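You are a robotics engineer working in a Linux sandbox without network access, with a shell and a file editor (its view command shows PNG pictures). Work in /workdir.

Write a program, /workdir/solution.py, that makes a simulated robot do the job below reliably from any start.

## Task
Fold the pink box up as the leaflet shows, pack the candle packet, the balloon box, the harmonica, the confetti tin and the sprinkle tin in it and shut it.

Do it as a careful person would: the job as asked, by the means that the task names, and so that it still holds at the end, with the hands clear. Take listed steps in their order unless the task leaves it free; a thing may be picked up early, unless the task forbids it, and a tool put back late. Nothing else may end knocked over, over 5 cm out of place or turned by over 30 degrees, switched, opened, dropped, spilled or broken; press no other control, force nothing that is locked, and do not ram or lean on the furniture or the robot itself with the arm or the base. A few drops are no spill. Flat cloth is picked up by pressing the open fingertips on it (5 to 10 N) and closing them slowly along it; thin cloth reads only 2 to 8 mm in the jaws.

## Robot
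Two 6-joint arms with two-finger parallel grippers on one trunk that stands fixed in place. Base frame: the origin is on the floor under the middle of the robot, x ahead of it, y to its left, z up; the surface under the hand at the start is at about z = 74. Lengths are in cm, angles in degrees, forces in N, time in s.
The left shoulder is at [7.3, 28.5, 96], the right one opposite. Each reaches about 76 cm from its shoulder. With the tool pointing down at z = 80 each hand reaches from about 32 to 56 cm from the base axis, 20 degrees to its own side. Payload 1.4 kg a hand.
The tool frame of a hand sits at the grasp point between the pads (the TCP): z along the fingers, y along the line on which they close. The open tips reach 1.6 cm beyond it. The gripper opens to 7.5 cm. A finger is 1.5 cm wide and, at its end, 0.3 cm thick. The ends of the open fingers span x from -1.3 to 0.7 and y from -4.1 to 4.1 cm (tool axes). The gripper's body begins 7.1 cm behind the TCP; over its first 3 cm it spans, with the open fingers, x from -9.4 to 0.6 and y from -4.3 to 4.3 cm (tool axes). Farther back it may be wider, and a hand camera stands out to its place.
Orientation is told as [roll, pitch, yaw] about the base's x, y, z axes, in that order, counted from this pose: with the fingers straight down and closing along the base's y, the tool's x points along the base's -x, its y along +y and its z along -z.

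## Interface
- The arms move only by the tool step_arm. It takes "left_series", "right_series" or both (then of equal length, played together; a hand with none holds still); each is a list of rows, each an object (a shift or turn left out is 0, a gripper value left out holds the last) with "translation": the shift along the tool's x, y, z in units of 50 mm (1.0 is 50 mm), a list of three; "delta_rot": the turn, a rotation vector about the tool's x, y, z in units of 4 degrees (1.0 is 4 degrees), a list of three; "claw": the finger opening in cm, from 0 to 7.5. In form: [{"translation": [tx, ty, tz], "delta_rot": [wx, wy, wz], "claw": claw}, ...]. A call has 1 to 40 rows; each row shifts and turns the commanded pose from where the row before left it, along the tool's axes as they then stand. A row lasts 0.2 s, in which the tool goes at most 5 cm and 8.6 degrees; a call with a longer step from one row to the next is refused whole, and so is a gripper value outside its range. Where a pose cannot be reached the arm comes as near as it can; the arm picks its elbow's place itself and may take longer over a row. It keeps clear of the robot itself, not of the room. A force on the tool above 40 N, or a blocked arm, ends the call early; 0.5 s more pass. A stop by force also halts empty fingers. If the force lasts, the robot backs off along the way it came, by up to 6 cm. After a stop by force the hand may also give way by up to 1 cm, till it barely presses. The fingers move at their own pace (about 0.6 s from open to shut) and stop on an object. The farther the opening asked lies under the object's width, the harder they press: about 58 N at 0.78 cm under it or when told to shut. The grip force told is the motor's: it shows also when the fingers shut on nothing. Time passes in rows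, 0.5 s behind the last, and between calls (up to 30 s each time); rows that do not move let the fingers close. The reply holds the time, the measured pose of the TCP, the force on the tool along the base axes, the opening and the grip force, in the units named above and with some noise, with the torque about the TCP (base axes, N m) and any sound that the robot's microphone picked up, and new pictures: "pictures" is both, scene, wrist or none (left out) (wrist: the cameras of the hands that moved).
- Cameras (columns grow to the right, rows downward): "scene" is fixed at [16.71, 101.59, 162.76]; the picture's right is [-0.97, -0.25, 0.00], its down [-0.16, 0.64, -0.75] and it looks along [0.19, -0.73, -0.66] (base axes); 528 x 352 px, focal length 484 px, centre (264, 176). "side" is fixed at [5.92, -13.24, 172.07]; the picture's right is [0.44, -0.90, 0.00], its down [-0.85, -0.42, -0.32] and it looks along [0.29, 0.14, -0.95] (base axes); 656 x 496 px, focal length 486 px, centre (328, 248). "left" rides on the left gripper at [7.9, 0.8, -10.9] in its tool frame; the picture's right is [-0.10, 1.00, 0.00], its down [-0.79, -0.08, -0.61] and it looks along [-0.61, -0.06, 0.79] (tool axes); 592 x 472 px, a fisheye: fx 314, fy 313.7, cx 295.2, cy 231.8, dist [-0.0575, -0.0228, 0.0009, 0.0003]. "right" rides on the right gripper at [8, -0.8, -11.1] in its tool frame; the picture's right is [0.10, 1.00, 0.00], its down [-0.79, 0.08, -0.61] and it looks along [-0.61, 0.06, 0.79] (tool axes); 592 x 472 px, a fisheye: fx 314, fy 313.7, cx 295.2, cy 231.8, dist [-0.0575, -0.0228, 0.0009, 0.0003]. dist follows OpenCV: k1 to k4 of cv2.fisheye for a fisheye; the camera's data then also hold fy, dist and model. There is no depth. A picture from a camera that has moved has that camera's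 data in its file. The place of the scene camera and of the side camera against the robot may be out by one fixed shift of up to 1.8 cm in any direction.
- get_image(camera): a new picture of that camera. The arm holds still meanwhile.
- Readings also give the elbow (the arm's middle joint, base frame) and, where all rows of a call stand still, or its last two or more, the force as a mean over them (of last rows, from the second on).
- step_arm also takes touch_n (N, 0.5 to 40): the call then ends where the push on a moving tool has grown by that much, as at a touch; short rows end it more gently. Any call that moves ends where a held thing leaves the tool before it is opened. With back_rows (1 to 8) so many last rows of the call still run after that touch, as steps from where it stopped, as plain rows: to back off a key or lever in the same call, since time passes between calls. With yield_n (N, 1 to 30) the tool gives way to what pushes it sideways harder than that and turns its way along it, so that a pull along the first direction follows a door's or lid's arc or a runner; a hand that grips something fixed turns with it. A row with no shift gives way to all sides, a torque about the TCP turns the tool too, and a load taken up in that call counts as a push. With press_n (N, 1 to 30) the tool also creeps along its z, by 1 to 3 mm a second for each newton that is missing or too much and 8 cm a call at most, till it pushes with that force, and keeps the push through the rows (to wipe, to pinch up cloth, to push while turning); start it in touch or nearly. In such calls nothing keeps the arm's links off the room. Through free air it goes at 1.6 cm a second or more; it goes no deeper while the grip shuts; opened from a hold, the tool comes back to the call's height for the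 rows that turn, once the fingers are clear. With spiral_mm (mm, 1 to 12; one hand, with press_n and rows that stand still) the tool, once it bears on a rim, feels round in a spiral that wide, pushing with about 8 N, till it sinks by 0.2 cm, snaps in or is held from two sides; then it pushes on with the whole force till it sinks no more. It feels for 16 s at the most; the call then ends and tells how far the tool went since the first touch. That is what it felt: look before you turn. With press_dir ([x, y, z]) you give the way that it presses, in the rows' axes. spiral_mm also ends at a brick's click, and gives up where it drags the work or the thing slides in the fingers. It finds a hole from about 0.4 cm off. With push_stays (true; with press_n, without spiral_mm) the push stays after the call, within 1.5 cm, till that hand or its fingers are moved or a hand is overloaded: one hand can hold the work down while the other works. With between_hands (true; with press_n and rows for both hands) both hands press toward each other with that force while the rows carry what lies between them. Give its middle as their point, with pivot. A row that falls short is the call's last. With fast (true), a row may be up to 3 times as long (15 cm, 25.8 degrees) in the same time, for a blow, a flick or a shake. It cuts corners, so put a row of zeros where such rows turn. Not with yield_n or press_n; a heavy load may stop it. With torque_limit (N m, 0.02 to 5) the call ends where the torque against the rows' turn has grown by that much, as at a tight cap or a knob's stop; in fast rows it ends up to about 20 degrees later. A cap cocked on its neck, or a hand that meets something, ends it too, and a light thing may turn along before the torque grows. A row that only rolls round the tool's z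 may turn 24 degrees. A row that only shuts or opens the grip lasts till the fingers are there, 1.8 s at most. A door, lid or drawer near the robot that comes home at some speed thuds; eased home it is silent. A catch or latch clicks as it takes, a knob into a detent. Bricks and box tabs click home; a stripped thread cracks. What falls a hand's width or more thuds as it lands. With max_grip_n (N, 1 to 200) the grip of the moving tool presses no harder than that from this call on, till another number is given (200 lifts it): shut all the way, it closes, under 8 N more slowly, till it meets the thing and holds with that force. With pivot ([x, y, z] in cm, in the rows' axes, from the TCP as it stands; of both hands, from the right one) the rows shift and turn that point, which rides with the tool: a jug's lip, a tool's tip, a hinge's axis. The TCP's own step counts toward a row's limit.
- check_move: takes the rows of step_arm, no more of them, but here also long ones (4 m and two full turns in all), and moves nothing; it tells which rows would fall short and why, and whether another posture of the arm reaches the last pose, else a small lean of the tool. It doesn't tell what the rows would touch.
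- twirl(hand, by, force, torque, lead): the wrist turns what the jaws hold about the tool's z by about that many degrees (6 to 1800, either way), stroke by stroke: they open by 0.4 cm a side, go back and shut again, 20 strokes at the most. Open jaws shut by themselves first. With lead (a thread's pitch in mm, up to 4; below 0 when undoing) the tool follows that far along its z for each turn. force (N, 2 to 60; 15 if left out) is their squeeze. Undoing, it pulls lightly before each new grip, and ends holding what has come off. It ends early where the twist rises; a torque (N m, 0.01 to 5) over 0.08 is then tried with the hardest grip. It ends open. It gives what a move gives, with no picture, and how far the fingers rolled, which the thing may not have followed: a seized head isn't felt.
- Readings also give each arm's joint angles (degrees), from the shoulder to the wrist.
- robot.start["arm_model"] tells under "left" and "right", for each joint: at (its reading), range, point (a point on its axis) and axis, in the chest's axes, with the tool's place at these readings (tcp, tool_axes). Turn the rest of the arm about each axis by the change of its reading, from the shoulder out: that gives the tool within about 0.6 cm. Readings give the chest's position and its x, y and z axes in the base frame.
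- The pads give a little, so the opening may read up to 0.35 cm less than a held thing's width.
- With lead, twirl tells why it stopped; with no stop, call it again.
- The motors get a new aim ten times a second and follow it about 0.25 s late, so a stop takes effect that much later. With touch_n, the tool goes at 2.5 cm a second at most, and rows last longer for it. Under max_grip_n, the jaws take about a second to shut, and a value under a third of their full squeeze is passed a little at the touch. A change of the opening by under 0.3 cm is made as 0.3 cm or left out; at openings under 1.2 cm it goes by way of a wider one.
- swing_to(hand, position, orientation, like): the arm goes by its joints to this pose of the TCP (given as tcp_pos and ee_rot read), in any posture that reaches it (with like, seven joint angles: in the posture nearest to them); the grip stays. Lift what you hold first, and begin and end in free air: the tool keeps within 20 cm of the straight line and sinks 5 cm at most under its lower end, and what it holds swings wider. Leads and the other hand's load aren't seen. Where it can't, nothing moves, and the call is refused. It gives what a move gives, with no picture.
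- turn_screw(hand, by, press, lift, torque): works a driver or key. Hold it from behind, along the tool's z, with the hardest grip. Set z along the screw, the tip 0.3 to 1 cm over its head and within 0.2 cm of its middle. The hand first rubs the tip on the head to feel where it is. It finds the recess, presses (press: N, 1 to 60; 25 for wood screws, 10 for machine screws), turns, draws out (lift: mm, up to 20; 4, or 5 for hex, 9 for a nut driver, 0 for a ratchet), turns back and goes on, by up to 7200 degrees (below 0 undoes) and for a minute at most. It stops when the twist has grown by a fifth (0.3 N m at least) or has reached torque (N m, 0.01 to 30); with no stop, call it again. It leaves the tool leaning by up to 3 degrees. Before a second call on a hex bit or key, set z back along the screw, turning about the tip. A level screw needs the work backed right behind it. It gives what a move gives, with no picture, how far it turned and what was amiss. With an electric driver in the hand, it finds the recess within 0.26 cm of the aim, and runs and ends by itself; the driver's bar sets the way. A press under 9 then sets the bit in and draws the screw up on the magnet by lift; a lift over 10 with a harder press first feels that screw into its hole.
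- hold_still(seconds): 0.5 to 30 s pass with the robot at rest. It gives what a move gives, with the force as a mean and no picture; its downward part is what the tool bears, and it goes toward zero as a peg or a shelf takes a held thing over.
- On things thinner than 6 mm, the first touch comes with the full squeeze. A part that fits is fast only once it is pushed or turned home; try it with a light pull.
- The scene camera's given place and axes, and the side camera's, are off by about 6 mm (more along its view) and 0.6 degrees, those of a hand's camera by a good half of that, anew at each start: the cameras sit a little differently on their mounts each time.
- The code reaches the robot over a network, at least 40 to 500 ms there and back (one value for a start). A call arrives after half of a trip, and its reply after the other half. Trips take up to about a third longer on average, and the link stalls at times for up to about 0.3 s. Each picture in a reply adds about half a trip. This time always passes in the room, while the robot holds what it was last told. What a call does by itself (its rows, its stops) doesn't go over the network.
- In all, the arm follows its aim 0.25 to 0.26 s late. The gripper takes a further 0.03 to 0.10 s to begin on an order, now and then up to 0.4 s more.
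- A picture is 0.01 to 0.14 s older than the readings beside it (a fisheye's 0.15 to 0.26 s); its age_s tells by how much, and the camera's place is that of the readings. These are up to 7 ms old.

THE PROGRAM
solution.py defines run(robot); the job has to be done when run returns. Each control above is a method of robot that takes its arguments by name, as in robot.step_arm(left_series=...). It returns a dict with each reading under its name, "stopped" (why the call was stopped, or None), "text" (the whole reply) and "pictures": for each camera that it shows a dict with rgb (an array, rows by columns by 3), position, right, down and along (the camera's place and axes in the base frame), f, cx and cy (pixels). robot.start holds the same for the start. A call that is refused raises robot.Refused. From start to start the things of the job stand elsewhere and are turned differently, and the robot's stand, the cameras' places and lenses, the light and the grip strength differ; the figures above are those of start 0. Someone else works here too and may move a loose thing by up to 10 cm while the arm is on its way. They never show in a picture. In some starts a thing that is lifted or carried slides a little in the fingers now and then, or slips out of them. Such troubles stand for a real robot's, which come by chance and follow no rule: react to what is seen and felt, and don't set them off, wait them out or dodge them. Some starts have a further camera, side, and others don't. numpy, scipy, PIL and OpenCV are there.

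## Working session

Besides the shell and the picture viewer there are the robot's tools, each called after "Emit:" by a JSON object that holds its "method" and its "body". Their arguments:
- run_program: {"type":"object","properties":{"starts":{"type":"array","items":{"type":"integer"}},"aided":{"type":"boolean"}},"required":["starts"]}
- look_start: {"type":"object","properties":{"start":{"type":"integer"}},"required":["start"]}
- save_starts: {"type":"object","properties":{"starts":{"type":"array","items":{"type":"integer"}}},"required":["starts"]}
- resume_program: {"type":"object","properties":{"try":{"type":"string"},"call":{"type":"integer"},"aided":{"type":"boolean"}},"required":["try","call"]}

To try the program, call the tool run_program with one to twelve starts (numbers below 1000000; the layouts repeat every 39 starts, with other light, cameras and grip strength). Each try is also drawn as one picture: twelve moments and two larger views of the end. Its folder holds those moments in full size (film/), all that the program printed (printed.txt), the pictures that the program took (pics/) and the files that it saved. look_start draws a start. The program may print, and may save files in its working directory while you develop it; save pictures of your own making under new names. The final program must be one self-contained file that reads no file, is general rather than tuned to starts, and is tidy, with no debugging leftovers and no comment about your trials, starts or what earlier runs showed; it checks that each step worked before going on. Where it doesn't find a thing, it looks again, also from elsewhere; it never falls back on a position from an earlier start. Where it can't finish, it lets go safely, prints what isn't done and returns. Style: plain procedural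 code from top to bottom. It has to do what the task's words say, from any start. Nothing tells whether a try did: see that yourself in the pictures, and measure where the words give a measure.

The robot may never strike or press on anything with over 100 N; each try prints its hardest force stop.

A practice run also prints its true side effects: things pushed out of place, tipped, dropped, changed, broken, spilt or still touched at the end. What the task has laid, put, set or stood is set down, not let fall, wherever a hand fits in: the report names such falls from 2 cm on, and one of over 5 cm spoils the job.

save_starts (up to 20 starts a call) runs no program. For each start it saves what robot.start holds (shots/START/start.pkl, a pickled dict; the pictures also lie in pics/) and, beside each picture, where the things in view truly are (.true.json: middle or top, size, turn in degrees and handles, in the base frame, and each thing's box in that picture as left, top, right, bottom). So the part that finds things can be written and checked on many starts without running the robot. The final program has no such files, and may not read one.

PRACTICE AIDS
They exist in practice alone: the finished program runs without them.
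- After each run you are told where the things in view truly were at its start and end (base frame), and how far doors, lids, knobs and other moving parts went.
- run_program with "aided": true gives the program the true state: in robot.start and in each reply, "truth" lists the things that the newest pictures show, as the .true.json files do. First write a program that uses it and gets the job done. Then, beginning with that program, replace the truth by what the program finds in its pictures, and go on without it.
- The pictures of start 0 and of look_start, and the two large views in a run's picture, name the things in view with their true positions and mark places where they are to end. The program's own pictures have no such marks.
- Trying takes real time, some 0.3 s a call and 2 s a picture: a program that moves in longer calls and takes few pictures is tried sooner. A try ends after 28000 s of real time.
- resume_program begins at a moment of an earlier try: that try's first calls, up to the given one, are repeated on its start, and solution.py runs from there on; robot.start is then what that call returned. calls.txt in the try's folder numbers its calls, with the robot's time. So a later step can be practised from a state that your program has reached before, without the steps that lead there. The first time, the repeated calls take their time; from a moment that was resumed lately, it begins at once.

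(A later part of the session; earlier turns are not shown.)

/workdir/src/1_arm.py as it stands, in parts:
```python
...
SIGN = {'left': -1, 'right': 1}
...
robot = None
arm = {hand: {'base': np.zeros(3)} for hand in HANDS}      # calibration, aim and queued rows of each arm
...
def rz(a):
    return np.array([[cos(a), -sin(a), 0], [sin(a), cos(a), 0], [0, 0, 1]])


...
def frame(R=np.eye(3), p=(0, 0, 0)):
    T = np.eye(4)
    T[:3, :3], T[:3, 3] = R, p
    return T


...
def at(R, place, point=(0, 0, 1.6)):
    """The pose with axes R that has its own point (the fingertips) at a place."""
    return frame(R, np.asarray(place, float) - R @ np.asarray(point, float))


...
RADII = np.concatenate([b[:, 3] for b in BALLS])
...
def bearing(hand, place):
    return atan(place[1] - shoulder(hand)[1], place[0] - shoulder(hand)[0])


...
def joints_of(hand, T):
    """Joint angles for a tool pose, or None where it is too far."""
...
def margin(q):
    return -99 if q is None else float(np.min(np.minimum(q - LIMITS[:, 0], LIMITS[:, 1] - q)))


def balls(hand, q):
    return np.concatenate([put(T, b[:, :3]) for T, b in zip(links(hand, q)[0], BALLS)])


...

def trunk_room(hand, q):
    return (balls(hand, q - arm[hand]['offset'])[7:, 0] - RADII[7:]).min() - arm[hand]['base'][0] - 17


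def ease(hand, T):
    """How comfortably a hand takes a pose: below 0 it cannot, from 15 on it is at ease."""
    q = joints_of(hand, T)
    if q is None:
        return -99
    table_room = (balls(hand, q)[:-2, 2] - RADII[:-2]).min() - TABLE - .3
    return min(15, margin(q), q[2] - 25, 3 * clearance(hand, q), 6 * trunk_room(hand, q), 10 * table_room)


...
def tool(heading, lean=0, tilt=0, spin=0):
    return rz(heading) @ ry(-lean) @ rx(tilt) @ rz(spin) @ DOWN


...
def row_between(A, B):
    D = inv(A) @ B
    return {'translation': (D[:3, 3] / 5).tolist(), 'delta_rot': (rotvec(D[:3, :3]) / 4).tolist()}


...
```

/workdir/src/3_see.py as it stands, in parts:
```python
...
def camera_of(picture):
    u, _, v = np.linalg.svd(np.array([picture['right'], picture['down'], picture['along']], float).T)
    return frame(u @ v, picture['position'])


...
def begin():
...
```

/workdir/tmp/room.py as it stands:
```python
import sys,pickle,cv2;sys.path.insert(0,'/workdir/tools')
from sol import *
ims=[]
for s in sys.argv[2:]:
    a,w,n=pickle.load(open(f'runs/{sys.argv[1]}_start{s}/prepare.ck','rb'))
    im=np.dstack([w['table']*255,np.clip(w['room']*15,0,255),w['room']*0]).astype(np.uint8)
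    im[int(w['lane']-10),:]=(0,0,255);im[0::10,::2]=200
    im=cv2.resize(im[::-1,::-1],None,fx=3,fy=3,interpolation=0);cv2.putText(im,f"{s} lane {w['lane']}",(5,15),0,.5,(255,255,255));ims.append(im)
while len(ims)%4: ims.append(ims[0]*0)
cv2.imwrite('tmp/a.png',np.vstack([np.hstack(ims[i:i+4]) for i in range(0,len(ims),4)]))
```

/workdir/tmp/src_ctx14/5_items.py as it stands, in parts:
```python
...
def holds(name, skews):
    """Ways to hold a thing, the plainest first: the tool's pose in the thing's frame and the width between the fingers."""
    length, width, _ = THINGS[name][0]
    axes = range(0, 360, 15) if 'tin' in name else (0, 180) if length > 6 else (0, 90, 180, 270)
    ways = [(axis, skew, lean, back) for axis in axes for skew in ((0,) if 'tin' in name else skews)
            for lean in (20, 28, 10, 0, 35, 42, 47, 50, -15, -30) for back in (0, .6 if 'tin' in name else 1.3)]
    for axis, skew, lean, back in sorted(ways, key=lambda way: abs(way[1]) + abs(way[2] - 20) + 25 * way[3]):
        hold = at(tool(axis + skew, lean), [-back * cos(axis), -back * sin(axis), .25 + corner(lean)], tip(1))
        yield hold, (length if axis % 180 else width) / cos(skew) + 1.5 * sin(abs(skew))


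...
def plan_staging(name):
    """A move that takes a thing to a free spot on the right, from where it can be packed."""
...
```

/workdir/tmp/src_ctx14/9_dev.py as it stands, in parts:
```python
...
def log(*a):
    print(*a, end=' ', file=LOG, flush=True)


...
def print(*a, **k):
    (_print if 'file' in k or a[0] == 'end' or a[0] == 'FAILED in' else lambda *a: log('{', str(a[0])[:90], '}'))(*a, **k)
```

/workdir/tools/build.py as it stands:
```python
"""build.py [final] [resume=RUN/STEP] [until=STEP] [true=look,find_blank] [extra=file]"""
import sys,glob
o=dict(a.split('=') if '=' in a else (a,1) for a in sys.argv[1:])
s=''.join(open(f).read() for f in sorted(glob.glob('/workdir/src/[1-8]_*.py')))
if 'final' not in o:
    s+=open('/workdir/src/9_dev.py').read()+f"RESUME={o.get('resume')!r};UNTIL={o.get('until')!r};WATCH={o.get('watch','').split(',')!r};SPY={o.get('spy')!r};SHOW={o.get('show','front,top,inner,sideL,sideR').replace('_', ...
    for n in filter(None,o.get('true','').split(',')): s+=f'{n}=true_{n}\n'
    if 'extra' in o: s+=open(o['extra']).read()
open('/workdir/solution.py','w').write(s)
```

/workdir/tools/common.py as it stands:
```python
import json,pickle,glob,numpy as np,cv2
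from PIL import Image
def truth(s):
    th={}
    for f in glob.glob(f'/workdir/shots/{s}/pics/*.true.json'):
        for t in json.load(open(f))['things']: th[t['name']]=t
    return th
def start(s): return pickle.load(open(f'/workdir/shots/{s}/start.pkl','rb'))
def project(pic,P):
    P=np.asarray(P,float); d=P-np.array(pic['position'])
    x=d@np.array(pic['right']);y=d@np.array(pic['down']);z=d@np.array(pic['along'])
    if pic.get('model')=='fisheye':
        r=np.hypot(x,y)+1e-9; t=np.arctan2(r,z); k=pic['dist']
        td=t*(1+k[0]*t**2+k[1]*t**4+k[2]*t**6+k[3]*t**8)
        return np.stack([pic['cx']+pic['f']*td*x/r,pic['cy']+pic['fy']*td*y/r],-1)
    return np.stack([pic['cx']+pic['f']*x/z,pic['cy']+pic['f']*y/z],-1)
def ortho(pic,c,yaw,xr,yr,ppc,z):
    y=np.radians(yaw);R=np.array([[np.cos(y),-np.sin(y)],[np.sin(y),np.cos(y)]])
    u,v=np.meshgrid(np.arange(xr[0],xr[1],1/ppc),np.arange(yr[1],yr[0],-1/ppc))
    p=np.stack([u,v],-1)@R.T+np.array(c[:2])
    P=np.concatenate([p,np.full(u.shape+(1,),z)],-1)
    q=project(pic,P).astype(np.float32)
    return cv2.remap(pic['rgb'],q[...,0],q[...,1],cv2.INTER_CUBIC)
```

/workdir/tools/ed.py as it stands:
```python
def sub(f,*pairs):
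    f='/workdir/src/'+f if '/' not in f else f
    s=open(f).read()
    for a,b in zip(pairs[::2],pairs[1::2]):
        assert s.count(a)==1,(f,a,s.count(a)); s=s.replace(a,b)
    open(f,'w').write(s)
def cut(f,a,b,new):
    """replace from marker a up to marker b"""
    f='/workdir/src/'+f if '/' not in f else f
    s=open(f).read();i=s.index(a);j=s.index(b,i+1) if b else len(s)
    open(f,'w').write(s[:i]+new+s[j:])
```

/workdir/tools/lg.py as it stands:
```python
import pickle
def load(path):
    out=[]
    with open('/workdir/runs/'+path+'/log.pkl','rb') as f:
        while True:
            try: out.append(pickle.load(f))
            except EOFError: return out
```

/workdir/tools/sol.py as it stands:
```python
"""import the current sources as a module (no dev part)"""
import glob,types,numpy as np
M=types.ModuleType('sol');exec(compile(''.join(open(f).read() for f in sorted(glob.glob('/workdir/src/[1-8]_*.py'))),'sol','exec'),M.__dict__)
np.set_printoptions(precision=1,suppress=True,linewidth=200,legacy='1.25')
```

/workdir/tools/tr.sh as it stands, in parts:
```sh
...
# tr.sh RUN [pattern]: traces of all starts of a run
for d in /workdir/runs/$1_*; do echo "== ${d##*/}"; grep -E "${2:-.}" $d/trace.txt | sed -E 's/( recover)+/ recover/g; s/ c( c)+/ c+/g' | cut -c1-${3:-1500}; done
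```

```bash
cd /workdir; cat tmp/plan.py; cat runs/118_start30/trace.txt | cut -c1-900; tail -c 900 runs/118_start23/trace.txt
```

```text
import sys,time;sys.path.insert(0,'tools')
from common import *; from sol import M
W=M.world;M.clear_view=lambda p,h:np.ones(p['pink'].shape,np.uint8)
for s in map(int,sys.argv[1:]) if sys.argv[1:] else range(39):
    st=start(s);t0=time.time();T=truth(s);b=T['pink box']
    W.update(box=M.frame(M.rz(b['yaw']),[*b['centre'][:2],74]),angles={},table=0)
    W['things']={n:M.frame(M.rz(0 if 'tin' in n else T[n]['yaw']+(n!='harmonica')*90),[*T[n]['centre'][:2],74]) for n in M.THINGS}
    for h in M.HANDS:
        pl=np.array([32,-38*M.SIGN[h],92]);M.arm[h]['offset']=np.zeros(6);M.arm[h]['aim']=M.frame(M.tool(M.bearing(h,pl)),pl)
    for c in st['pictures']:
        p=M.coloured(st['pictures'][c],'left');W['table']=np.maximum(W['table'],M.from_above(p,M.camera_of(p),p['teal'],74,1.))
    W['room']=M.table_room();lane=M.choose_lane();o=[f"lane {lane:.0f}({max(min(b['centre'][0]+3,40),37,b['centre'][0]-10.5):.0f}) r{min(M.room_at(lane+3,y) for y in range(0,44,4)):.0f}"]
    def do(n,pl):
        h,hold,w,end=pl;P=W['things'][n];W['things'][n]=end@M.inv(hold);lean=np.degrees(np.arccos(-hold[2,2]))
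        o.append(f"{n[:3]}{'L' if h=='left' else ''}{'' if abs(lean-20)<1 else '%.0f'%lean}"+('' if M.on_floor(end[:3,3]) else '>%.0f,%.0f'%tuple(W['things'][n][:2,3])))
    for k in range(9):
        names=sorted((n for n,P in W['things'].items() if P[1,3]>-10.5),key=lambda n:-np.linalg.norm(W['things'][n][:3,3]-M.shoulder('right')))
        if not names: break
        for n in names:
            pl=M.plan_staging(n)
            if pl: do(n,pl);break
        else: o.append('STUCK'+str(names));break
    W['box']=M.frame(M.rz(10),[min(lane,42),2.5,74]);o.append('||')
    W['angles']={'sideL':90,'sideR':90,'front':90,'top':90,'inner':90,'back':45,'lid':8,'flap':50,'wingL':90,'wingR':90,**{k+e:90 for k in('front ear','back ear') for e in 'LR'}}
    for n in M.THINGS:
        for k in range(4):
            pl=M.plan_move(n,W['things'][n],M.slot(n),least=3) or M.plan_staging(n)
            if not pl: o.append('NONE'+n);break
            do(n,pl)
            if M.on_floor(pl[3][:3,3]): break
        else: o.append('LOOP')
    print(s,' '.join(o),'%.0fs'%(time.time()-t0))

PREPARE 0: c c c c c c c c c c scan_table 
CLEAR_WAY 41: move_thing(confetti tin) (con0.6) { clearing the table: the confetti tin is not between the fingers } recover move_thing(confetti tin) (con0.5) (can0.9 con0.9 bal0.6) (con1.1) move_thing(balloon box) (con0.8 bal0.5) (can1.3 bal1.0) move_thing(sprinkle tin) { clearing the table: there is no way to take the sprinkle tin } recover move_thing(sprinkle tin) { clearing the table: there is no way to take the sprinkle tin } recover move_thing(sprinkle tin) { clearing the table: there is no way to take the sprinkle tin } recover move_thing(sprinkle tin) { clearing the table: there is no way to take the sprinkle tin } recover move_thing(sprinkle tin) { clearing the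 table: there is no way to take the sprinkle tin } recover move_thing(sprinkle tin) { clearing the table: there is no way to take the sprinkle tin } recover 
FAILED clearing the table ['clear_way', 'insist'] recover 
: carry(sideL) [336 sL=91 @39,14/0] hold_side [339 q225/145] tuck_ear(R) [354 beR=93] tuck_ear(L) [362 beL=91] lift_lid [364 q187/124] [372 back=11 @39,14/1 again] stand_lid push_lid [374 e0.6] [377 back=42] free_side 
PLACE_BOX 378: carry(sideL) [384 sL=90 @39,3/10] 
PACK_ALL 385: move_thing(candle packet) (can1.8) { packing the candle packet: there is no way to take the candle packet } recover move_thing(candle packet) { packing the candle packet: there is no way to take the candle packet } recover move_thing(candle packet) { packing the candle packet: there is no way to take the candle packet } recover move_thing(candle packet) { packing the candle packet: there is no way to take the candle packet } recover move_thing(candle packet) { packing the candle packet: there is no way to take the candle packet } recover 
FAILED packing the candle packet ['pack_all', 'pack', 'insist'] recover 
```

```bash
cd /workdir && export OMP_NUM_THREADS=1 OPENBLAS_NUM_THREADS=1; (python tmp/plan.py $(seq 0 19) > tmp/p_a.txt & python tmp/plan.py $(seq 20 38) > tmp/p_b.txt; wait); cat tmp/p_a.txt tmp/p_b.txt | cut -c1-170; python - <<'E'
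import sys;sys.path.insert(0,'tools')
from common import *; from sol import M
for s in range(39):
    T=truth(s);o=[(n[:3],*np.round(T[n]['centre'][:2]).astype(int).tolist()) for n in M.THINGS if T[n]['centre'][0]<25 or T[n]['centre'][0]>62]
    if o: print(s,o,end='; ')
E
```

```text
0 lane 40(40) r20 || can0>42,-36 can bal har con spr 0s
1 lane 40(44) r20 can>44,-32 spr>34,-30 || can bal har con spr 0s
2 lane 43(43) r12 can42>44,-24 spr>44,-34 || can bal47>44,-24 bal har con spr 0s
3 lane 40(40) r22 can35>40,-14 con>44,-24 bal>50,-14 spr>44,-34 har>34,-24 || can bal har con spr 0s
4 lane 40(40) r20 can35>42,-16 har>44,-26 con>44,-36 spr>32,-14 || can bal har con spr 0s
5 lane 40(37) r18 con>44,-22 || can bal har con spr 0s
6 lane 41(40) r12 con47>42,-16 can>42,-26 || can bal28 har con spr 0s
7 lane 40(40) r19 har>44,-24 || can bal har con spr 0s
8 lane 42(40) r12 sprL47>44,-20 har28>44,-30 bal>50,-38 || can bal har con spr 0s
9 lane 40(40) r19 spr>44,-32 con>34,-26 || can bal har con spr 0s
10 lane 40(40) r20 bal47>40,-14 con>44,-24 har>50,-14 spr>44,-34 can>34,-28 || can bal har con spr 0s
11 lane 40(42) r14 bal50>42,-18 con28>44,-28 har>44,-38 spr>34,-24 || can bal har con spr 0s
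12 lane 40(40) r17 can>44,-26 har>44,-36 con>34,-30 || can bal har con spr 0s
13 lane 40(38) r20 con28>42,-14 bal>44,-24 can>32,-14 har30>34,-24 || can bal har con spr 0s
14 lane 40(40) r22 con>42,-18 || can bal har con spr 0s
15 lane 40(40) r16 bal>40,-14 har>44,-24 spr>44,-34 con>50,-14 can>34,-22 || can bal har con spr 0s
16 lane 40(40) r20 bal28>40,-14 har>44,-34 con>34,-32 || can bal har con spr 0s
17 lane 40(40) r20 spr>32,-14 har10>36,-24 || can bal har con spr 0s
18 lane 40(40) r20 har47>46,-24 con28>44,-34 spr>34,-14 || can bal har con spr 0s
19 lane 40(40) r22 can>44,-22 con>44,-32 || can bal har con spr 0s
20 lane 40(40) r17 spr>42,-14 har>44,-24 con>44,-34 bal>34,-28 || can bal har con spr 0s
21 lane 40(40) r20 con>42,-16 bal>44,-26 spr>32,-14 can>44,-36 || can bal har con spr 0s
22 lane 40(40) r18 con>44,-26 spr>44,-36 har>34,-28 || can bal har con spr 0s
23 lane 40(37) r13 || canL47>30,-26 can bal har con spr 0s
24 lane 40(40) r19 spr28>42,-14 bal>44,-24 con>44,-34 har>34,-20 || can bal har con spr 0s
25 lane 40(40) r20 con28>40,-14 bal>44,-24 har>50,-14 spr>44,-36 || can28>52,-30 can bal har con spr 0s
26 lane 40(40) r15 can47>44,-20 bal>44,-30 spr>34,-18 || can bal har con spr 0s
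27 lane 40(42) r20 har>32,-14 || can bal har con spr 0s
28 lane 40(39) r16 bal>44,-26 spr>44,-36 con35>50,-18 || can bal har28>40,-14 har con spr 0s
29 lane 40(40) r13 spr28>46,-24 || can bal har con spr 0s
30 lane 39(39) r12 con>46,-14 spr50>44,-30 bal>32,-14 har30>34,-30 || can bal har con spr 1s
31 lane 40(43) r16 spr47>44,-30 bal35>36,-14 har>34,-24 || can bal har con spr 0s
32 lane 40(40) r15 || can bal har con spr 0s
33 lane 42(40) r12 spr50>40,-14 con35>44,-28 || can bal har28 con spr 0s
34 lane 40(40) r15 spr47>42,-18 con>44,-28 har>42,-38 || can bal28 har con spr 0s
35 lane 40(40) r19 || can bal har con spr 0s
36 lane 40(40) r17 con>42,-22 bal>44,-32 || can10 bal har con spr 0s
37 lane 40(40) r15 spr42>42,-20 con>38,-38 || can bal har con spr 0s
38 lane 40(40) r16 har>44,-26 spr>32,-14 || can bal har con28 spr 0s
2 [('bal', 71, -16)]; 6 [('con', 66, 3)]; 8 [('spr', 68, 4)]; 11 [('bal', 72, -3)]; 13 [('har', 23, 4)]; 19 [('con', 24, -7)]; 20 [('con', 24, 3)]; 22 [('har', 25, -3)]; 23 [('can', 21, -25)]; 26 [('can', 64, 5)]; 28 [('har', 24, -20), ('con', 23, -3)]; 30 [('har', 21, -4), ('spr', 18, 11)]; 31 [('spr', 67, 3)]; 33 [('con', 63, -5), ('spr', 72, -8)]; 34 [('bal', 65, -16), ('spr', 68, -2)]; 37 [('spr', 67, -7)]; 38 [('con', 64, -19)]; 
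```

```bash
cd /workdir && cat > tmp/reach.py <<'E'
import sys,time;sys.path.insert(0,'tools')
from common import *; from sol import M
from multiprocessing import Pool
W=M.world
def one(a):
    name,x,y,yaw=a
    W.update(box=M.frame(p=[45,60,74]),angles={},room=np.full(M.MAP_SIZE,20.));W['things']={name:M.frame(M.rz(yaw),[x,y,74])}
    W['things']['harmonica']=M.frame(p=[70,40,74])
    for h in M.HANDS:
        pl=np.array([32,-38*M.SIGN[h],92]);M.arm[h]['offset']=np.zeros(6);M.arm[h]['aim']=M.frame(M.tool(M.bearing(h,pl)),pl)
    p=M.plan_staging(name)
    return '.' if not p else p[0][0] if np.degrees(np.arccos(-p[1][2,2]))<45 else p[0][0].upper()
xs=[16,17,18,19,20,21,22,24,66,68,70,72,74,76];ys=range(20,-36,-5)
with Pool(2) as P:
    out=[]
    for name,yaw in (('sprinkle tin',0),('candle packet',0),('candle packet',45),('candle packet',90),('balloon box',30)):
        r=P.map(one,[(name,x,y,yaw) for x in xs for y in ys]);out.append(np.array(r).reshape(len(xs),-1))
for i,x in enumerate(xs): print(x,*[''.join(o[i]) for o in out],sep='   ')
E
export OMP_NUM_THREADS=1 OPENBLAS_NUM_THREADS=1; time python tmp/reach.py
```

```text
16   ............   ............   ............   ............   ............
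17   ............   .R.....L....   ............   ............   ............
18   .RR...LL....   RRRR.LLLL...   .....LLLL...   ............   ......LL....
19   RRRRRLLLL...   RrRRRLLlL...   ....LLLLLL..   ............   RRRRLLLLL...
20   RrrRRLllL...   RrRRrLLlL...   ..LLLLLLLL..   ............   RRRRRRLLLLL.
21   rrrrrRlllL..   rrrrrrlll...   .LlLLLLLLLL.   ............   RRRRRRlllLL.
22   rrrrrrrRrrrr   rrrrrrrrrrrr   llllrrrrrrrr   RRRRRRRrrrrr   RRRRRRRRrrrr
24   rrrrrrrrrrrr   rrrrrrrrrrrr   rrrrrrrrrrrr   rrrrrrrrrrrr   rrrrrrrrrrrr
66   llllRrrrrrrr   lllRRrrrrrrr   LlLRRrrrrrrr   lllLRRrrrrRr   llLRRrrrrrrr
68   lllLRRrrrrrr   lllLRRrrrrrr   lLLRRRRrrrrR   LLLL.RRRRR.R   lLLLRRrrrrrr
70   llLLRRRrrrrr   llLLRRRrrrrr   LLL.RRRRRRrR   ............   LLLLRRRrrrrR
72   LLLL.RRRRrrr   LLLL.RRRRrrr   LL...RRRRRRR   ............   LLLL.RRRRRRR
74   LL.....RRRRR   LLL...RRRRRR   L.....RRRRRR   ............   LL....RRRRRR
76   .........RRR   L.......RRRR   ........RRRR   ............   L.......RRRR
real	1m41.458s
user	3m12.879s
sys	0m0.044s
```

```bash
cd /workdir && cat > dev/q1.py <<'E'

def run(the_robot):
    global robot, LOG
    LOG = open('trace.txt', 'w'); robot = the_robot; begin(); first = True
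    for y in (5, -12, -25):
        for heading, lean in ((0, 0), (0, -20), (0, -40), (180, 20), (180, 40), (180, 55), (90, 0), (-90, 20)):
            o = []
            for z in (75, 80):
                P = [at(tool(heading, lean), [x, y, z]) for x in np.arange(32, 9, -1.)]
                ok = [margin(joints_of('right', T)) > 0 for T in P]
                if not ok[0]: o.append('-'); continue
                A = arm['right']['command']; rows = [row_between(a, b) for a, b in zip([A] + P, P)]
                r = robot.check_move(right_series=rows)
                o.append((z, r['text'][:260].replace('\n', ' '), 'ik', 32 - (ok + [False]).index(False) + 1, 'model', [round(trunk_room('right', joints_of('right', P[k])), 1) for k in (10,) if ok[k]]))
            log(y, heading, lean, *o, '\n')
E
python tools/build.py extra=dev/q1.py
```

```text
(no output)
```

Emit:
{"method": "run_program", "body": {"starts": [30]}}

```text
start 30: the program ran to its end; ended at 11 s after 24 calls; force stops 0; side effects: none; picture: runs/122_start30/film.png
truly, at the start (base frame, cm): pink box middle [35.7, 21.6, 74.1], turned 19.0 degrees; candle packet middle [39.2, -20.7, 74.8], turned -4.0 degrees; pink box inside top [35.6, 21.8, 74.3], turned 19.0 degrees; balloon box middle [30.2, -2.6, 74.9], turned 147.0 degrees; harmonica middle [21.0, -3.6, 74.8], turned 83.0 degrees; confetti tin middle [42.2, 0.7, 74.8], turned 103.0 degrees; sprinkle tin middle [18.4, 11.1, 74.9], turned -108.0 degrees; pink box left front ear middle [27.7, 9.6, 74.1], turned to 0.0 degrees (shut 90.0, open 0.0); pink box left side middle [24.7, 17.8, 74.1], turned to 0.0 degrees (shut 90.0, open 0.0); pink box left back ear middle [21.9, 25.9, 74.1], turned to 0.0 degrees (shut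 90.0, open 0.0); pink box inner wall middle [40.0, 9.2, 74.1], turned to 0.0 degrees (shut 90.0, open 0.0); pink box wall top middle [39.3, 11.3, 74.1], turned to -0.0 degrees (shut 90.0, open 0.0); pink box back wall middle [32.8, 29.8, 74.1], turned to -0.0 degrees (shut 90.0, open 0.0); pink box front wall middle [38.6, 13.5, 74.1], turned to -0.0 degrees (shut 90.0, open 0.0); pink box left lid wing middle [20.0, 34.1, 74.1], turned to 0.0 degrees (shut 90.0, open 0.0); pink box lid middle [30.2, 37.4, 74.1], turned to -0.0 degrees (shut 90.0, open 0.0)
truly, at the end (base frame, cm): pink box middle [35.7, 21.6, 74.1], turned 19.0 degrees; candle packet middle [39.2, -20.7, 74.8], turned -4.0 degrees; pink box inside top [35.6, 21.8, 74.3], turned 19.0 degrees; balloon box middle [30.2, -2.6, 74.9], turned 147.0 degrees; harmonica middle [21.0, -3.6, 74.8], turned 83.0 degrees; confetti tin middle [42.2, 0.7, 74.8], turned 103.0 degrees; sprinkle tin middle [18.4, 11.1, 74.9], turned -108.0 degrees; pink box left front ear middle [27.7, 9.6, 74.1], turned to 0.0 degrees (shut 90.0, open 0.0); pink box left side middle [24.7, 17.8, 74.1], turned to 0.0 degrees (shut 90.0, open 0.0); pink box left back ear middle [21.9, 25.9, 74.1], turned to 0.0 degrees (shut 90.0, open 0.0); pink box inner wall middle [40.0, 9.2, 74.1], turned to 0.0 degrees (shut 90.0, open 0.0); pink box wall top middle [39.3, 11.3, 74.1], turned to -0.0 degrees (shut 90.0, open 0.0); pink box back wall middle [32.8, 29.8, 74.1], turned to -0.0 degrees (shut 90.0, open 0.0); pink box front wall middle [38.6, 13.5, 74.1], turned to -0.0 degrees (shut 90.0, open 0.0); pink box left lid wing middle [20.0, 34.1, 74.1], turned to 0.0 degrees (shut 90.0, open 0.0); pink box lid middle [30.2, 37.4,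 74.1], turned to -0.0 degrees (shut 90.0, open 0.0)
truly, parts that move: pink box left front ear turns from 90 (shut) to 0 (open) degrees: 0 at the start, 0 to 0 on the way, 0 at the end; pink box left side turns from 90 (shut) to 0 (open) degrees: 0 at the start, 0 to 0 on the way, 0 at the end; pink box left back ear turns from 90 (shut) to 0 (open) degrees: 0 at the start, 0 to 0 on the way, 0 at the end; pink box inner wall turns from 90 (shut) to 0 (open) degrees: 0 at the start, 0 to 0 on the way, 0 at the end; pink box wall top turns from 90 (shut) to 0 (open) degrees: -0 at the start, -0 to -0 on the way, -0 at the end; pink box back wall turns from 90 (shut) to 0 (open) degrees: -0 at the start, -0 to -0 on the way, -0 at the end; pink box front wall turns from 90 (shut) to 0 (open) degrees: -0 at the start, -0 to -0 on the way, -0 at the end; pink box left lid wing turns from 90 (shut) to 0 (open) degrees: 0 at the start, 0 to 0 on the way, 0 at the end
```

```bash
cd /workdir && head -c 1500 runs/122_start30/trace.txt; echo; echo; grep -oE "^ ?-?[0-9]+ -?[0-9]+ -?[0-9]+|\((75|80), .{0,110}|'ik', [0-9]+, 'model', \[[^]]*\]" runs/122_start30/trace.txt | head -20
```

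```text
5 0 0 (75, "right hand would fall short: row 17, 18, 19, 20, 21, 22, 23 (row 17: the arm would meet the robot's body; short by 1.2 cm and 0.0 degrees; no clear posture reaches the last pose from here)", 'ik', 10, 'model', [-5.5]) (80, "right hand would fall short: row 17, 18, 19, 20, 21, 22, 23 (row 17: the arm would meet the robot's body; short by 1.1 cm and 0.0 degrees; no clear posture reaches the last pose from here)", 'ik', 10, 'model', [-5.5]) 
 5 0 -20 (75, "right hand would fall short: row 18, 19, 20, 21, 22, 23 (row 18: the arm would meet the robot's body; short by 0.6 cm and 0.0 degrees; no clear posture reaches the last pose from here)", 'ik', 10, 'model', [-0.5]) - 
 5 0 -40 - - 
 5 180 20 - - 
 5 180 40 - - 
 5 180 55 - - 
 5 90 0 (75, "right hand would fall short: row 11, 12, 13, 14, 15, 16, 17, 18, 19, 20, 21, 22, 23 (row 11: the arm would meet the robot's body; short by 0.8 cm and 0.0 degrees; no clear posture reaches the last pose from here)", 'ik', 10, 'model', [-0.2]) (80, 'right hand would fall short: row 1, 2, 3, 4, 5, 6, 7, 8, 9, 10, 11, 12, 13, 14, 15, 16, 17, 18, 19, 20, 21, 22, 23 (row 1: the arm would meet the other arm; short by 2.1 cm and 10.0 degrees; no clear posture reaches the last pose from here)', 'ik', 10, 'model', [-0.2]) 
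 5 -90 20 - - 
 -12 0 0 (75, "right hand would fall short: row 17, 18, 19, 20, 21, 22, 23 (row 17: the arm would meet the robot's body; short by 1.2 cm and 0.0 degrees; no clear posture reaches the last pose from here)", 

5 0 0
(75, "right hand would fall short: row 17, 18, 19, 20, 21, 22, 23 (row 17: the arm would meet the robot's body; sho
'ik', 10, 'model', [-5.5]
(80, "right hand would fall short: row 17, 18, 19, 20, 21, 22, 23 (row 17: the arm would meet the robot's body; sho
'ik', 10, 'model', [-5.5]
 5 0 -20
(75, "right hand would fall short: row 18, 19, 20, 21, 22, 23 (row 18: the arm would meet the robot's body; short b
'ik', 10, 'model', [-0.5]
 5 0 -40
 5 180 20
 5 180 40
 5 180 55
 5 90 0
(75, "right hand would fall short: row 11, 12, 13, 14, 15, 16, 17, 18, 19, 20, 21, 22, 23 (row 11: the arm would me
'ik', 10, 'model', [-0.2]
(80, 'right hand would fall short: row 1, 2, 3, 4, 5, 6, 7, 8, 9, 10, 11, 12, 13, 14, 15, 16, 17, 18, 19, 20, 21, 2
'ik', 10, 'model', [-0.2]
 5 -90 20
 -12 0 0
(75, "right hand would fall short: row 17, 18, 19, 20, 21, 22, 23 (row 17: the arm would meet the robot's body; sho
```

```bash
cd /workdir && python - <<'E'
import re
for l in open('runs/122_start30/trace.txt'):
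    m=re.findall(r"\((75|80), .*?(?:\(row (\d+): (.{0,40}?);? short by ([\d.]+)|reach).*?'ik', (\d+), 'model', \[(.*?)\]",l)
    print(l.split()[:3],[(z,round(33-int(r)+float(s),1) if r else None,w[-12:],ik,mo) for z,r,w,s,ik,mo in m])
import sys;sys.path.insert(0,'tools')
from common import *; from sol import M
import cv2
st=start(30);ims=[]
for c in ('scene','side'):
    if c not in st['pictures']: continue
    p=st['pictures'][c];im=cv2.resize(p['rgb'][...,::-1],None,fx=1.5,fy=1.5)
    for z,col in ((74,(0,0,255)),(82,(0,255,0)),(89,(255,255,0))):
        for x in (10,17):
            P=M.project(p,M.camera_of(p),[(x,y,z) for y in range(-40,41,5)])
            for u,v in P: cv2.circle(im,(int(1.5*u),int(1.5*v)),1+(x==17),col,-1)
    ims.append(im[:528,:800])
cv2.imwrite('tmp/a.png',np.hstack(ims))
E
```

```text
['5', '0', '0'] [('75', 17.2, "robot's body", '10', '-5.5'), ('80', 17.1, "robot's body", '10', '-5.5')]
['5', '0', '-20'] [('75', 15.6, "robot's body", '10', '-0.5')]
['5', '0', '-40'] []
['5', '180', '20'] []
['5', '180', '40'] []
['5', '180', '55'] []
['5', '90', '0'] [('75', 22.8, "robot's body", '10', '-0.2'), ('80', 34.1, 'he other arm', '10', '-0.2')]
['5', '-90', '20'] []
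['-12', '0', '0'] [('75', 17.2, "robot's body", '10', '-5.5'), ('80', 17.1, "robot's body", '10', '-5.5')]
['-12', '0', '-20'] [('75', 15.6, "robot's body", '10', '-0.5'), ('80', 17.1, "robot's body", '10', '-0.5')]
['-12', '0', '-40'] [('75', 13.9, "robot's body", '10', '4.8')]
['-12', '180', '20'] []
['-12', '180', '40'] []
['-12', '180', '55'] []
['-12', '90', '0'] [('75', 22.8, "robot's body", '10', '-0.2'), ('80', 22.2, "robot's body", '10', '-0.2')]
['-12', '-90', '20'] []
['-25', '0', '0'] [('75', 20.1, "robot's body", '10', '-5.5'), ('80', 21.7, "robot's body", '10', '-5.5')]
['-25', '0', '-20'] [('75', 15.5, "robot's body", '10', '-0.5'), ('80', 17.1, "robot's body", '10', '-0.5')]
['-25', '0', '-40'] [('75', 13.8, "robot's body", '10', '4.8'), ('80', 17.0, "robot's body", '10', '4.8')]
['-25', '180', '20'] []
['-25', '180', '40'] []
['-25', '180', '55'] []
['-25', '90', '0'] [('75', 22.8, "robot's body", '10', '-0.2'), ('80', 22.2, "robot's body", '10', '-0.2')]
['-25', '-90', '20'] [('75', 22.8, "robot's body", '21', '-0.2'), ('80', 22.4, "robot's body", '21', '-0.2')]
[] []
```

View /workdir/tmp/a.png

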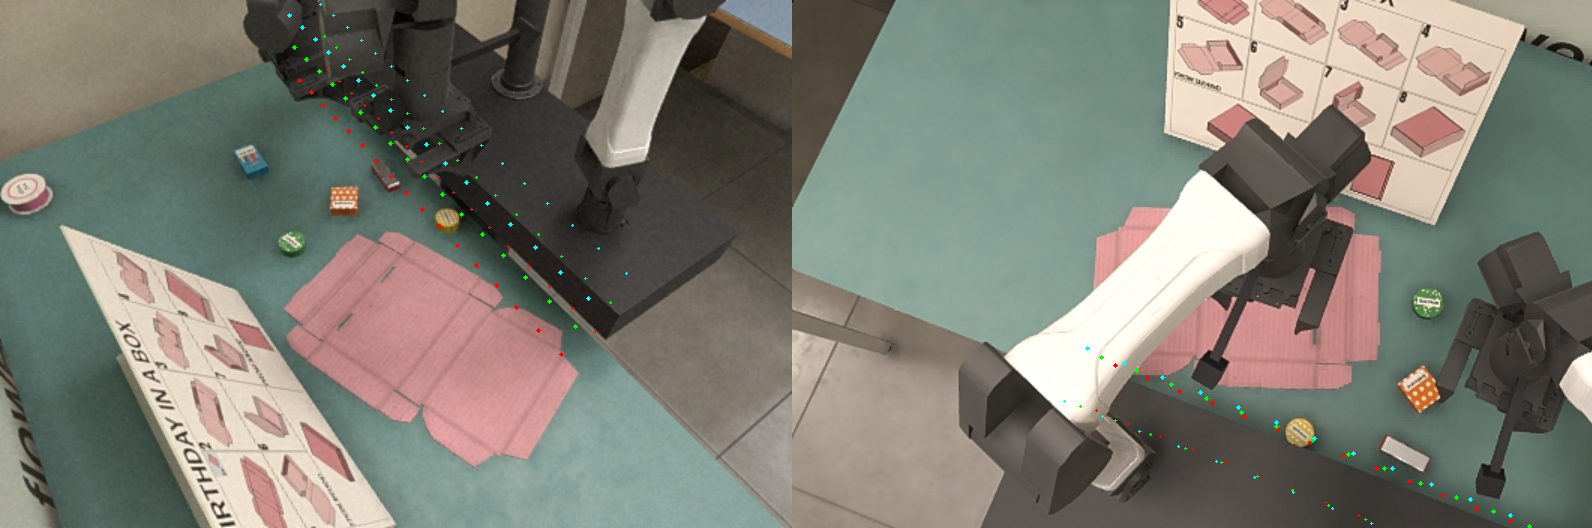

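```bash
cd /workdir && python - <<'E'
import sys;sys.path.insert(0,'tools')
from ed import *
cut('1_arm.py','def trunk_room(','def ease(','''def trunk_room(hand, q):
    """Room between a hand and the plate that the arms stand on; the camera may pass over its edge."""
    x, _, z = (balls(hand, q - arm[hand]['offset']) - arm[hand]['base']).T
    x[-4:-2] += np.clip(2 * (z[-4:-2] - 86), 0, 6)
    return (x - RADII)[7:].min() - 17


''')
sub('5_items.py',"47, 50, -15, -30) for","47, 50, -15, -30, -38) for")
E
export OMP_NUM_THREADS=1 OPENBLAS_NUM_THREADS=1; sed -i 's/^xs=.*;ys/xs=[16,17,18,19,20,21,22];ys/' tmp/reach.py; python tmp/reach.py; python tmp/plan.py 13 19 20 22 23 28 30
```

```text
16   ............   ............   ............   ............   ............
17   ............   .R.....L....   ............   ............   ............
18   rrrrrrrrrrrr   rrrrrrrrrrrr   ...rrrrrrrrr   ............   rrrrrrrrrrrr
19   rRrrrrrrrrrr   rrrrrrrrrrrr   ..rrrrrrrrrr   ............   rrrrrrrrrrrr
20   RrrRRrrrrrrr   Rrrrrrrrrrrr   ..rrrrrrrrrr   ..rrrrrrrrrr   rrrrrrrrrrrr
21   rrrrrRrrrrrr   rrrrrrrrrrrr   .rrrrrrrrrrr   ..rrrrrrrrrr   Rrrrrrrrrrrr
22   rrrrrrrRrrrr   rrrrrrrrrrrr   llrrrrrrrrrr   RRRrrrrrrrrr   RRRRRRRRrrrr
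13 lane 40(38) r20 con28>42,-14 bal>44,-24 can>32,-14 har15>44,-34 || can bal har con spr 0s
19 lane 40(40) r22 can>44,-22 con>44,-32 || can bal har con spr 0s
20 lane 40(40) r17 spr>42,-14 har>44,-24 con>44,-34 bal>34,-28 || can bal har con spr 0s
22 lane 40(40) r18 con>44,-26 spr>44,-36 har>34,-28 || can bal har con spr 0s
23 lane 40(37) r13 || can15>44,-32 can bal har con spr 0s
28 lane 40(39) r16 bal>44,-26 spr>44,-36 con35>50,-18 || can bal har15 con spr 0s
30 lane 39(39) r12 con>46,-14 spr30>32,-14 bal>44,-30 har15>38,-38 || can bal har con spr 0s
```

```bash
cd /workdir && python tmp/room.py 118 0 1 2 8 10 13 15 23 30 31 33; for s in 33 1 8; do echo "== $s"; grep -E "CREASE_LID|RAISE_BACK|FAILED" runs/118_start$s/trace.txt | sed -E 's/( recover)+/ recover/g' | cut -c1-1500; done
```

```text
== 33
CREASE_LID 315: [317 @41,15/1] [319 flap=1] prise(flap) [326 flap=1 @41,15/2] prise(flap) [333 flap=3] prise(flap) [339 flap=10] stroke(flap) >48 [342 flap=15] stroke(flap) >57 [345 flap=18] stroke(flap) >60 [348 flap=23] stroke(flap) >104 [351 flap=44 @41,14/2] stroke(flap) >107 [354 flap=60] [358 wL=-0] prise(wingL) <thud> [LOST 0 48 ] { folding the wingL: the box does not look as it should } recover [LOST 0 96 ] { folding the wingL: the box does not look as it should } recover [LOST 0 93 ] { folding the wingL: the box does not look as it should } recover [LOST 0 103 ] { folding the wingL: the box does not look as it should } recover [LOST 0 93 ] { folding the wingL: the box does not look as it should } recover [LOST 0 100 ] { folding the wingL: the box does not look as it should } recover [LOST 0 108 ] { folding the wingL: the box does not look as it should } recover [LOST 0 97 ] { folding the wingL: the box does not look as it should } recover [LOST 0 101 ] { folding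 the wingL: the box does not look as it should } recover [LOST 0 97 ] { folding the wingL: the box does not look as it should } recover [LOST 0 110 ] { folding the wingL: the box does not look as it should } recover [LOST 0 98 ] { folding the wingL: the box does not look as it should } recover [LOST 0 105 ] { folding the wingL: the box does not look as it should } recover [LOST 0 99 ] { folding the wingL: the box does not look as it should } recover 
FAILED folding the wingL ['crease_lid', 'bend', 'insist'] recover 
== 1
CREASE_LID 296: [300 flap=1] prise(flap) [308 flap=2] prise(flap) [314 flap=2] prise(flap) [320 flap=9 @41,15/3] stroke(flap) >47 [323 flap=16] stroke(flap) >58 [326 flap=21] stroke(flap) >104 [329 flap=51 @41,14/3] stroke(flap) >107 [332 flap=62] [336 wL=-1 q95/48] prise(wingL) [343 wL=5(8)] stroke(wingL) >38 [346 wL=8] stroke(wingL) >45 [349 wL=8] stroke(wingL) >44 [352 wL=12] stroke(wingL) >53 [355 wL=19] stroke(wingL) >106 [358 wL=23 @42,14/0] stroke(wingL) >123 [361 wL=28 @43,14/-3] stroke(wingL) >161 [365 wL=11 @45,13/-5] carry(sideL) [370 sL=89 @40,14/-0] [374 wL=11] stroke(wingL) >50 [377 wL=20] stroke(wingL) >110 [380 wL=23 @41,14/-4] stroke(wingL) >124 [383 wL=30 @42,13/-7] stroke(wingL) >161 [387 wL=50 @43,13/-9] stroke(wingL) >160 [390 wL=59] 
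FAILED folding the wingL ['crease_lid', 'bend', 'insist'] recover 
== 8
CREASE_LID 329: carry(sideL) [334 sL=91 @43,14/0] [338 flap=1] prise(flap) [346 flap=1] prise(flap) [352 flap=3 @43,15/0] prise(flap) [358 flap=10] stroke(flap) >48 [361 flap=15] stroke(flap) >57 [364 flap=21] stroke(flap) >105 [367 flap=47 @43,14/0] stroke(flap) >107 [370 flap=55] [374 wL=-1] prise(wingL) [383 wL=9] stroke(wingL) >46 [386 wL=15] stroke(wingL) >57 [389 wL=23 @43,14/1] stroke(wingL) >124 [392 wL=49 @43,14/-1] stroke(wingL) >161 [395 wL=70] stroke(wingL) >161 [398 wL=92 @43,14/-2] [400 q177/128] [402 wR=1] prise(wingR) [408 wR=4 @43,14/-1] stroke(wingR) >37 [411 wR=10] stroke(wingR) >49 [414 wR=17 @43,14/-0] stroke(wingR) >59 [417 wR=18 @42,14/0] stroke(wingR) >104 [420 wR=24 @40,13/5] stroke(wingR) >123 [423 wR=26 @38,13/10] carry(sideL) [425 @38,12/10] [428 sL=90 @43,14/-0] [430 q165/102] [432 wR=24] stroke(wingR) >122 [435 wR=27 @40,14/3] stroke(wingR) >121 [438 wR=27 @38,13/8] carry(sideL) [443 sL=91 @43,14/-0] [445 q160/109] [447 wR=26] stroke(wingR) >120 [450 wR=46 @42,14/3] stroke(wingR) >161 [453 wR=64 @41,14/4] stroke(wingR) >160 [456 wR=94 @42,14/5] 
RAISE_BACK 457: hold_side 
FAILED the right hand cannot reach its aim ['raise_back', 'wrap', 'hold_side', 'go'] recover 
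```

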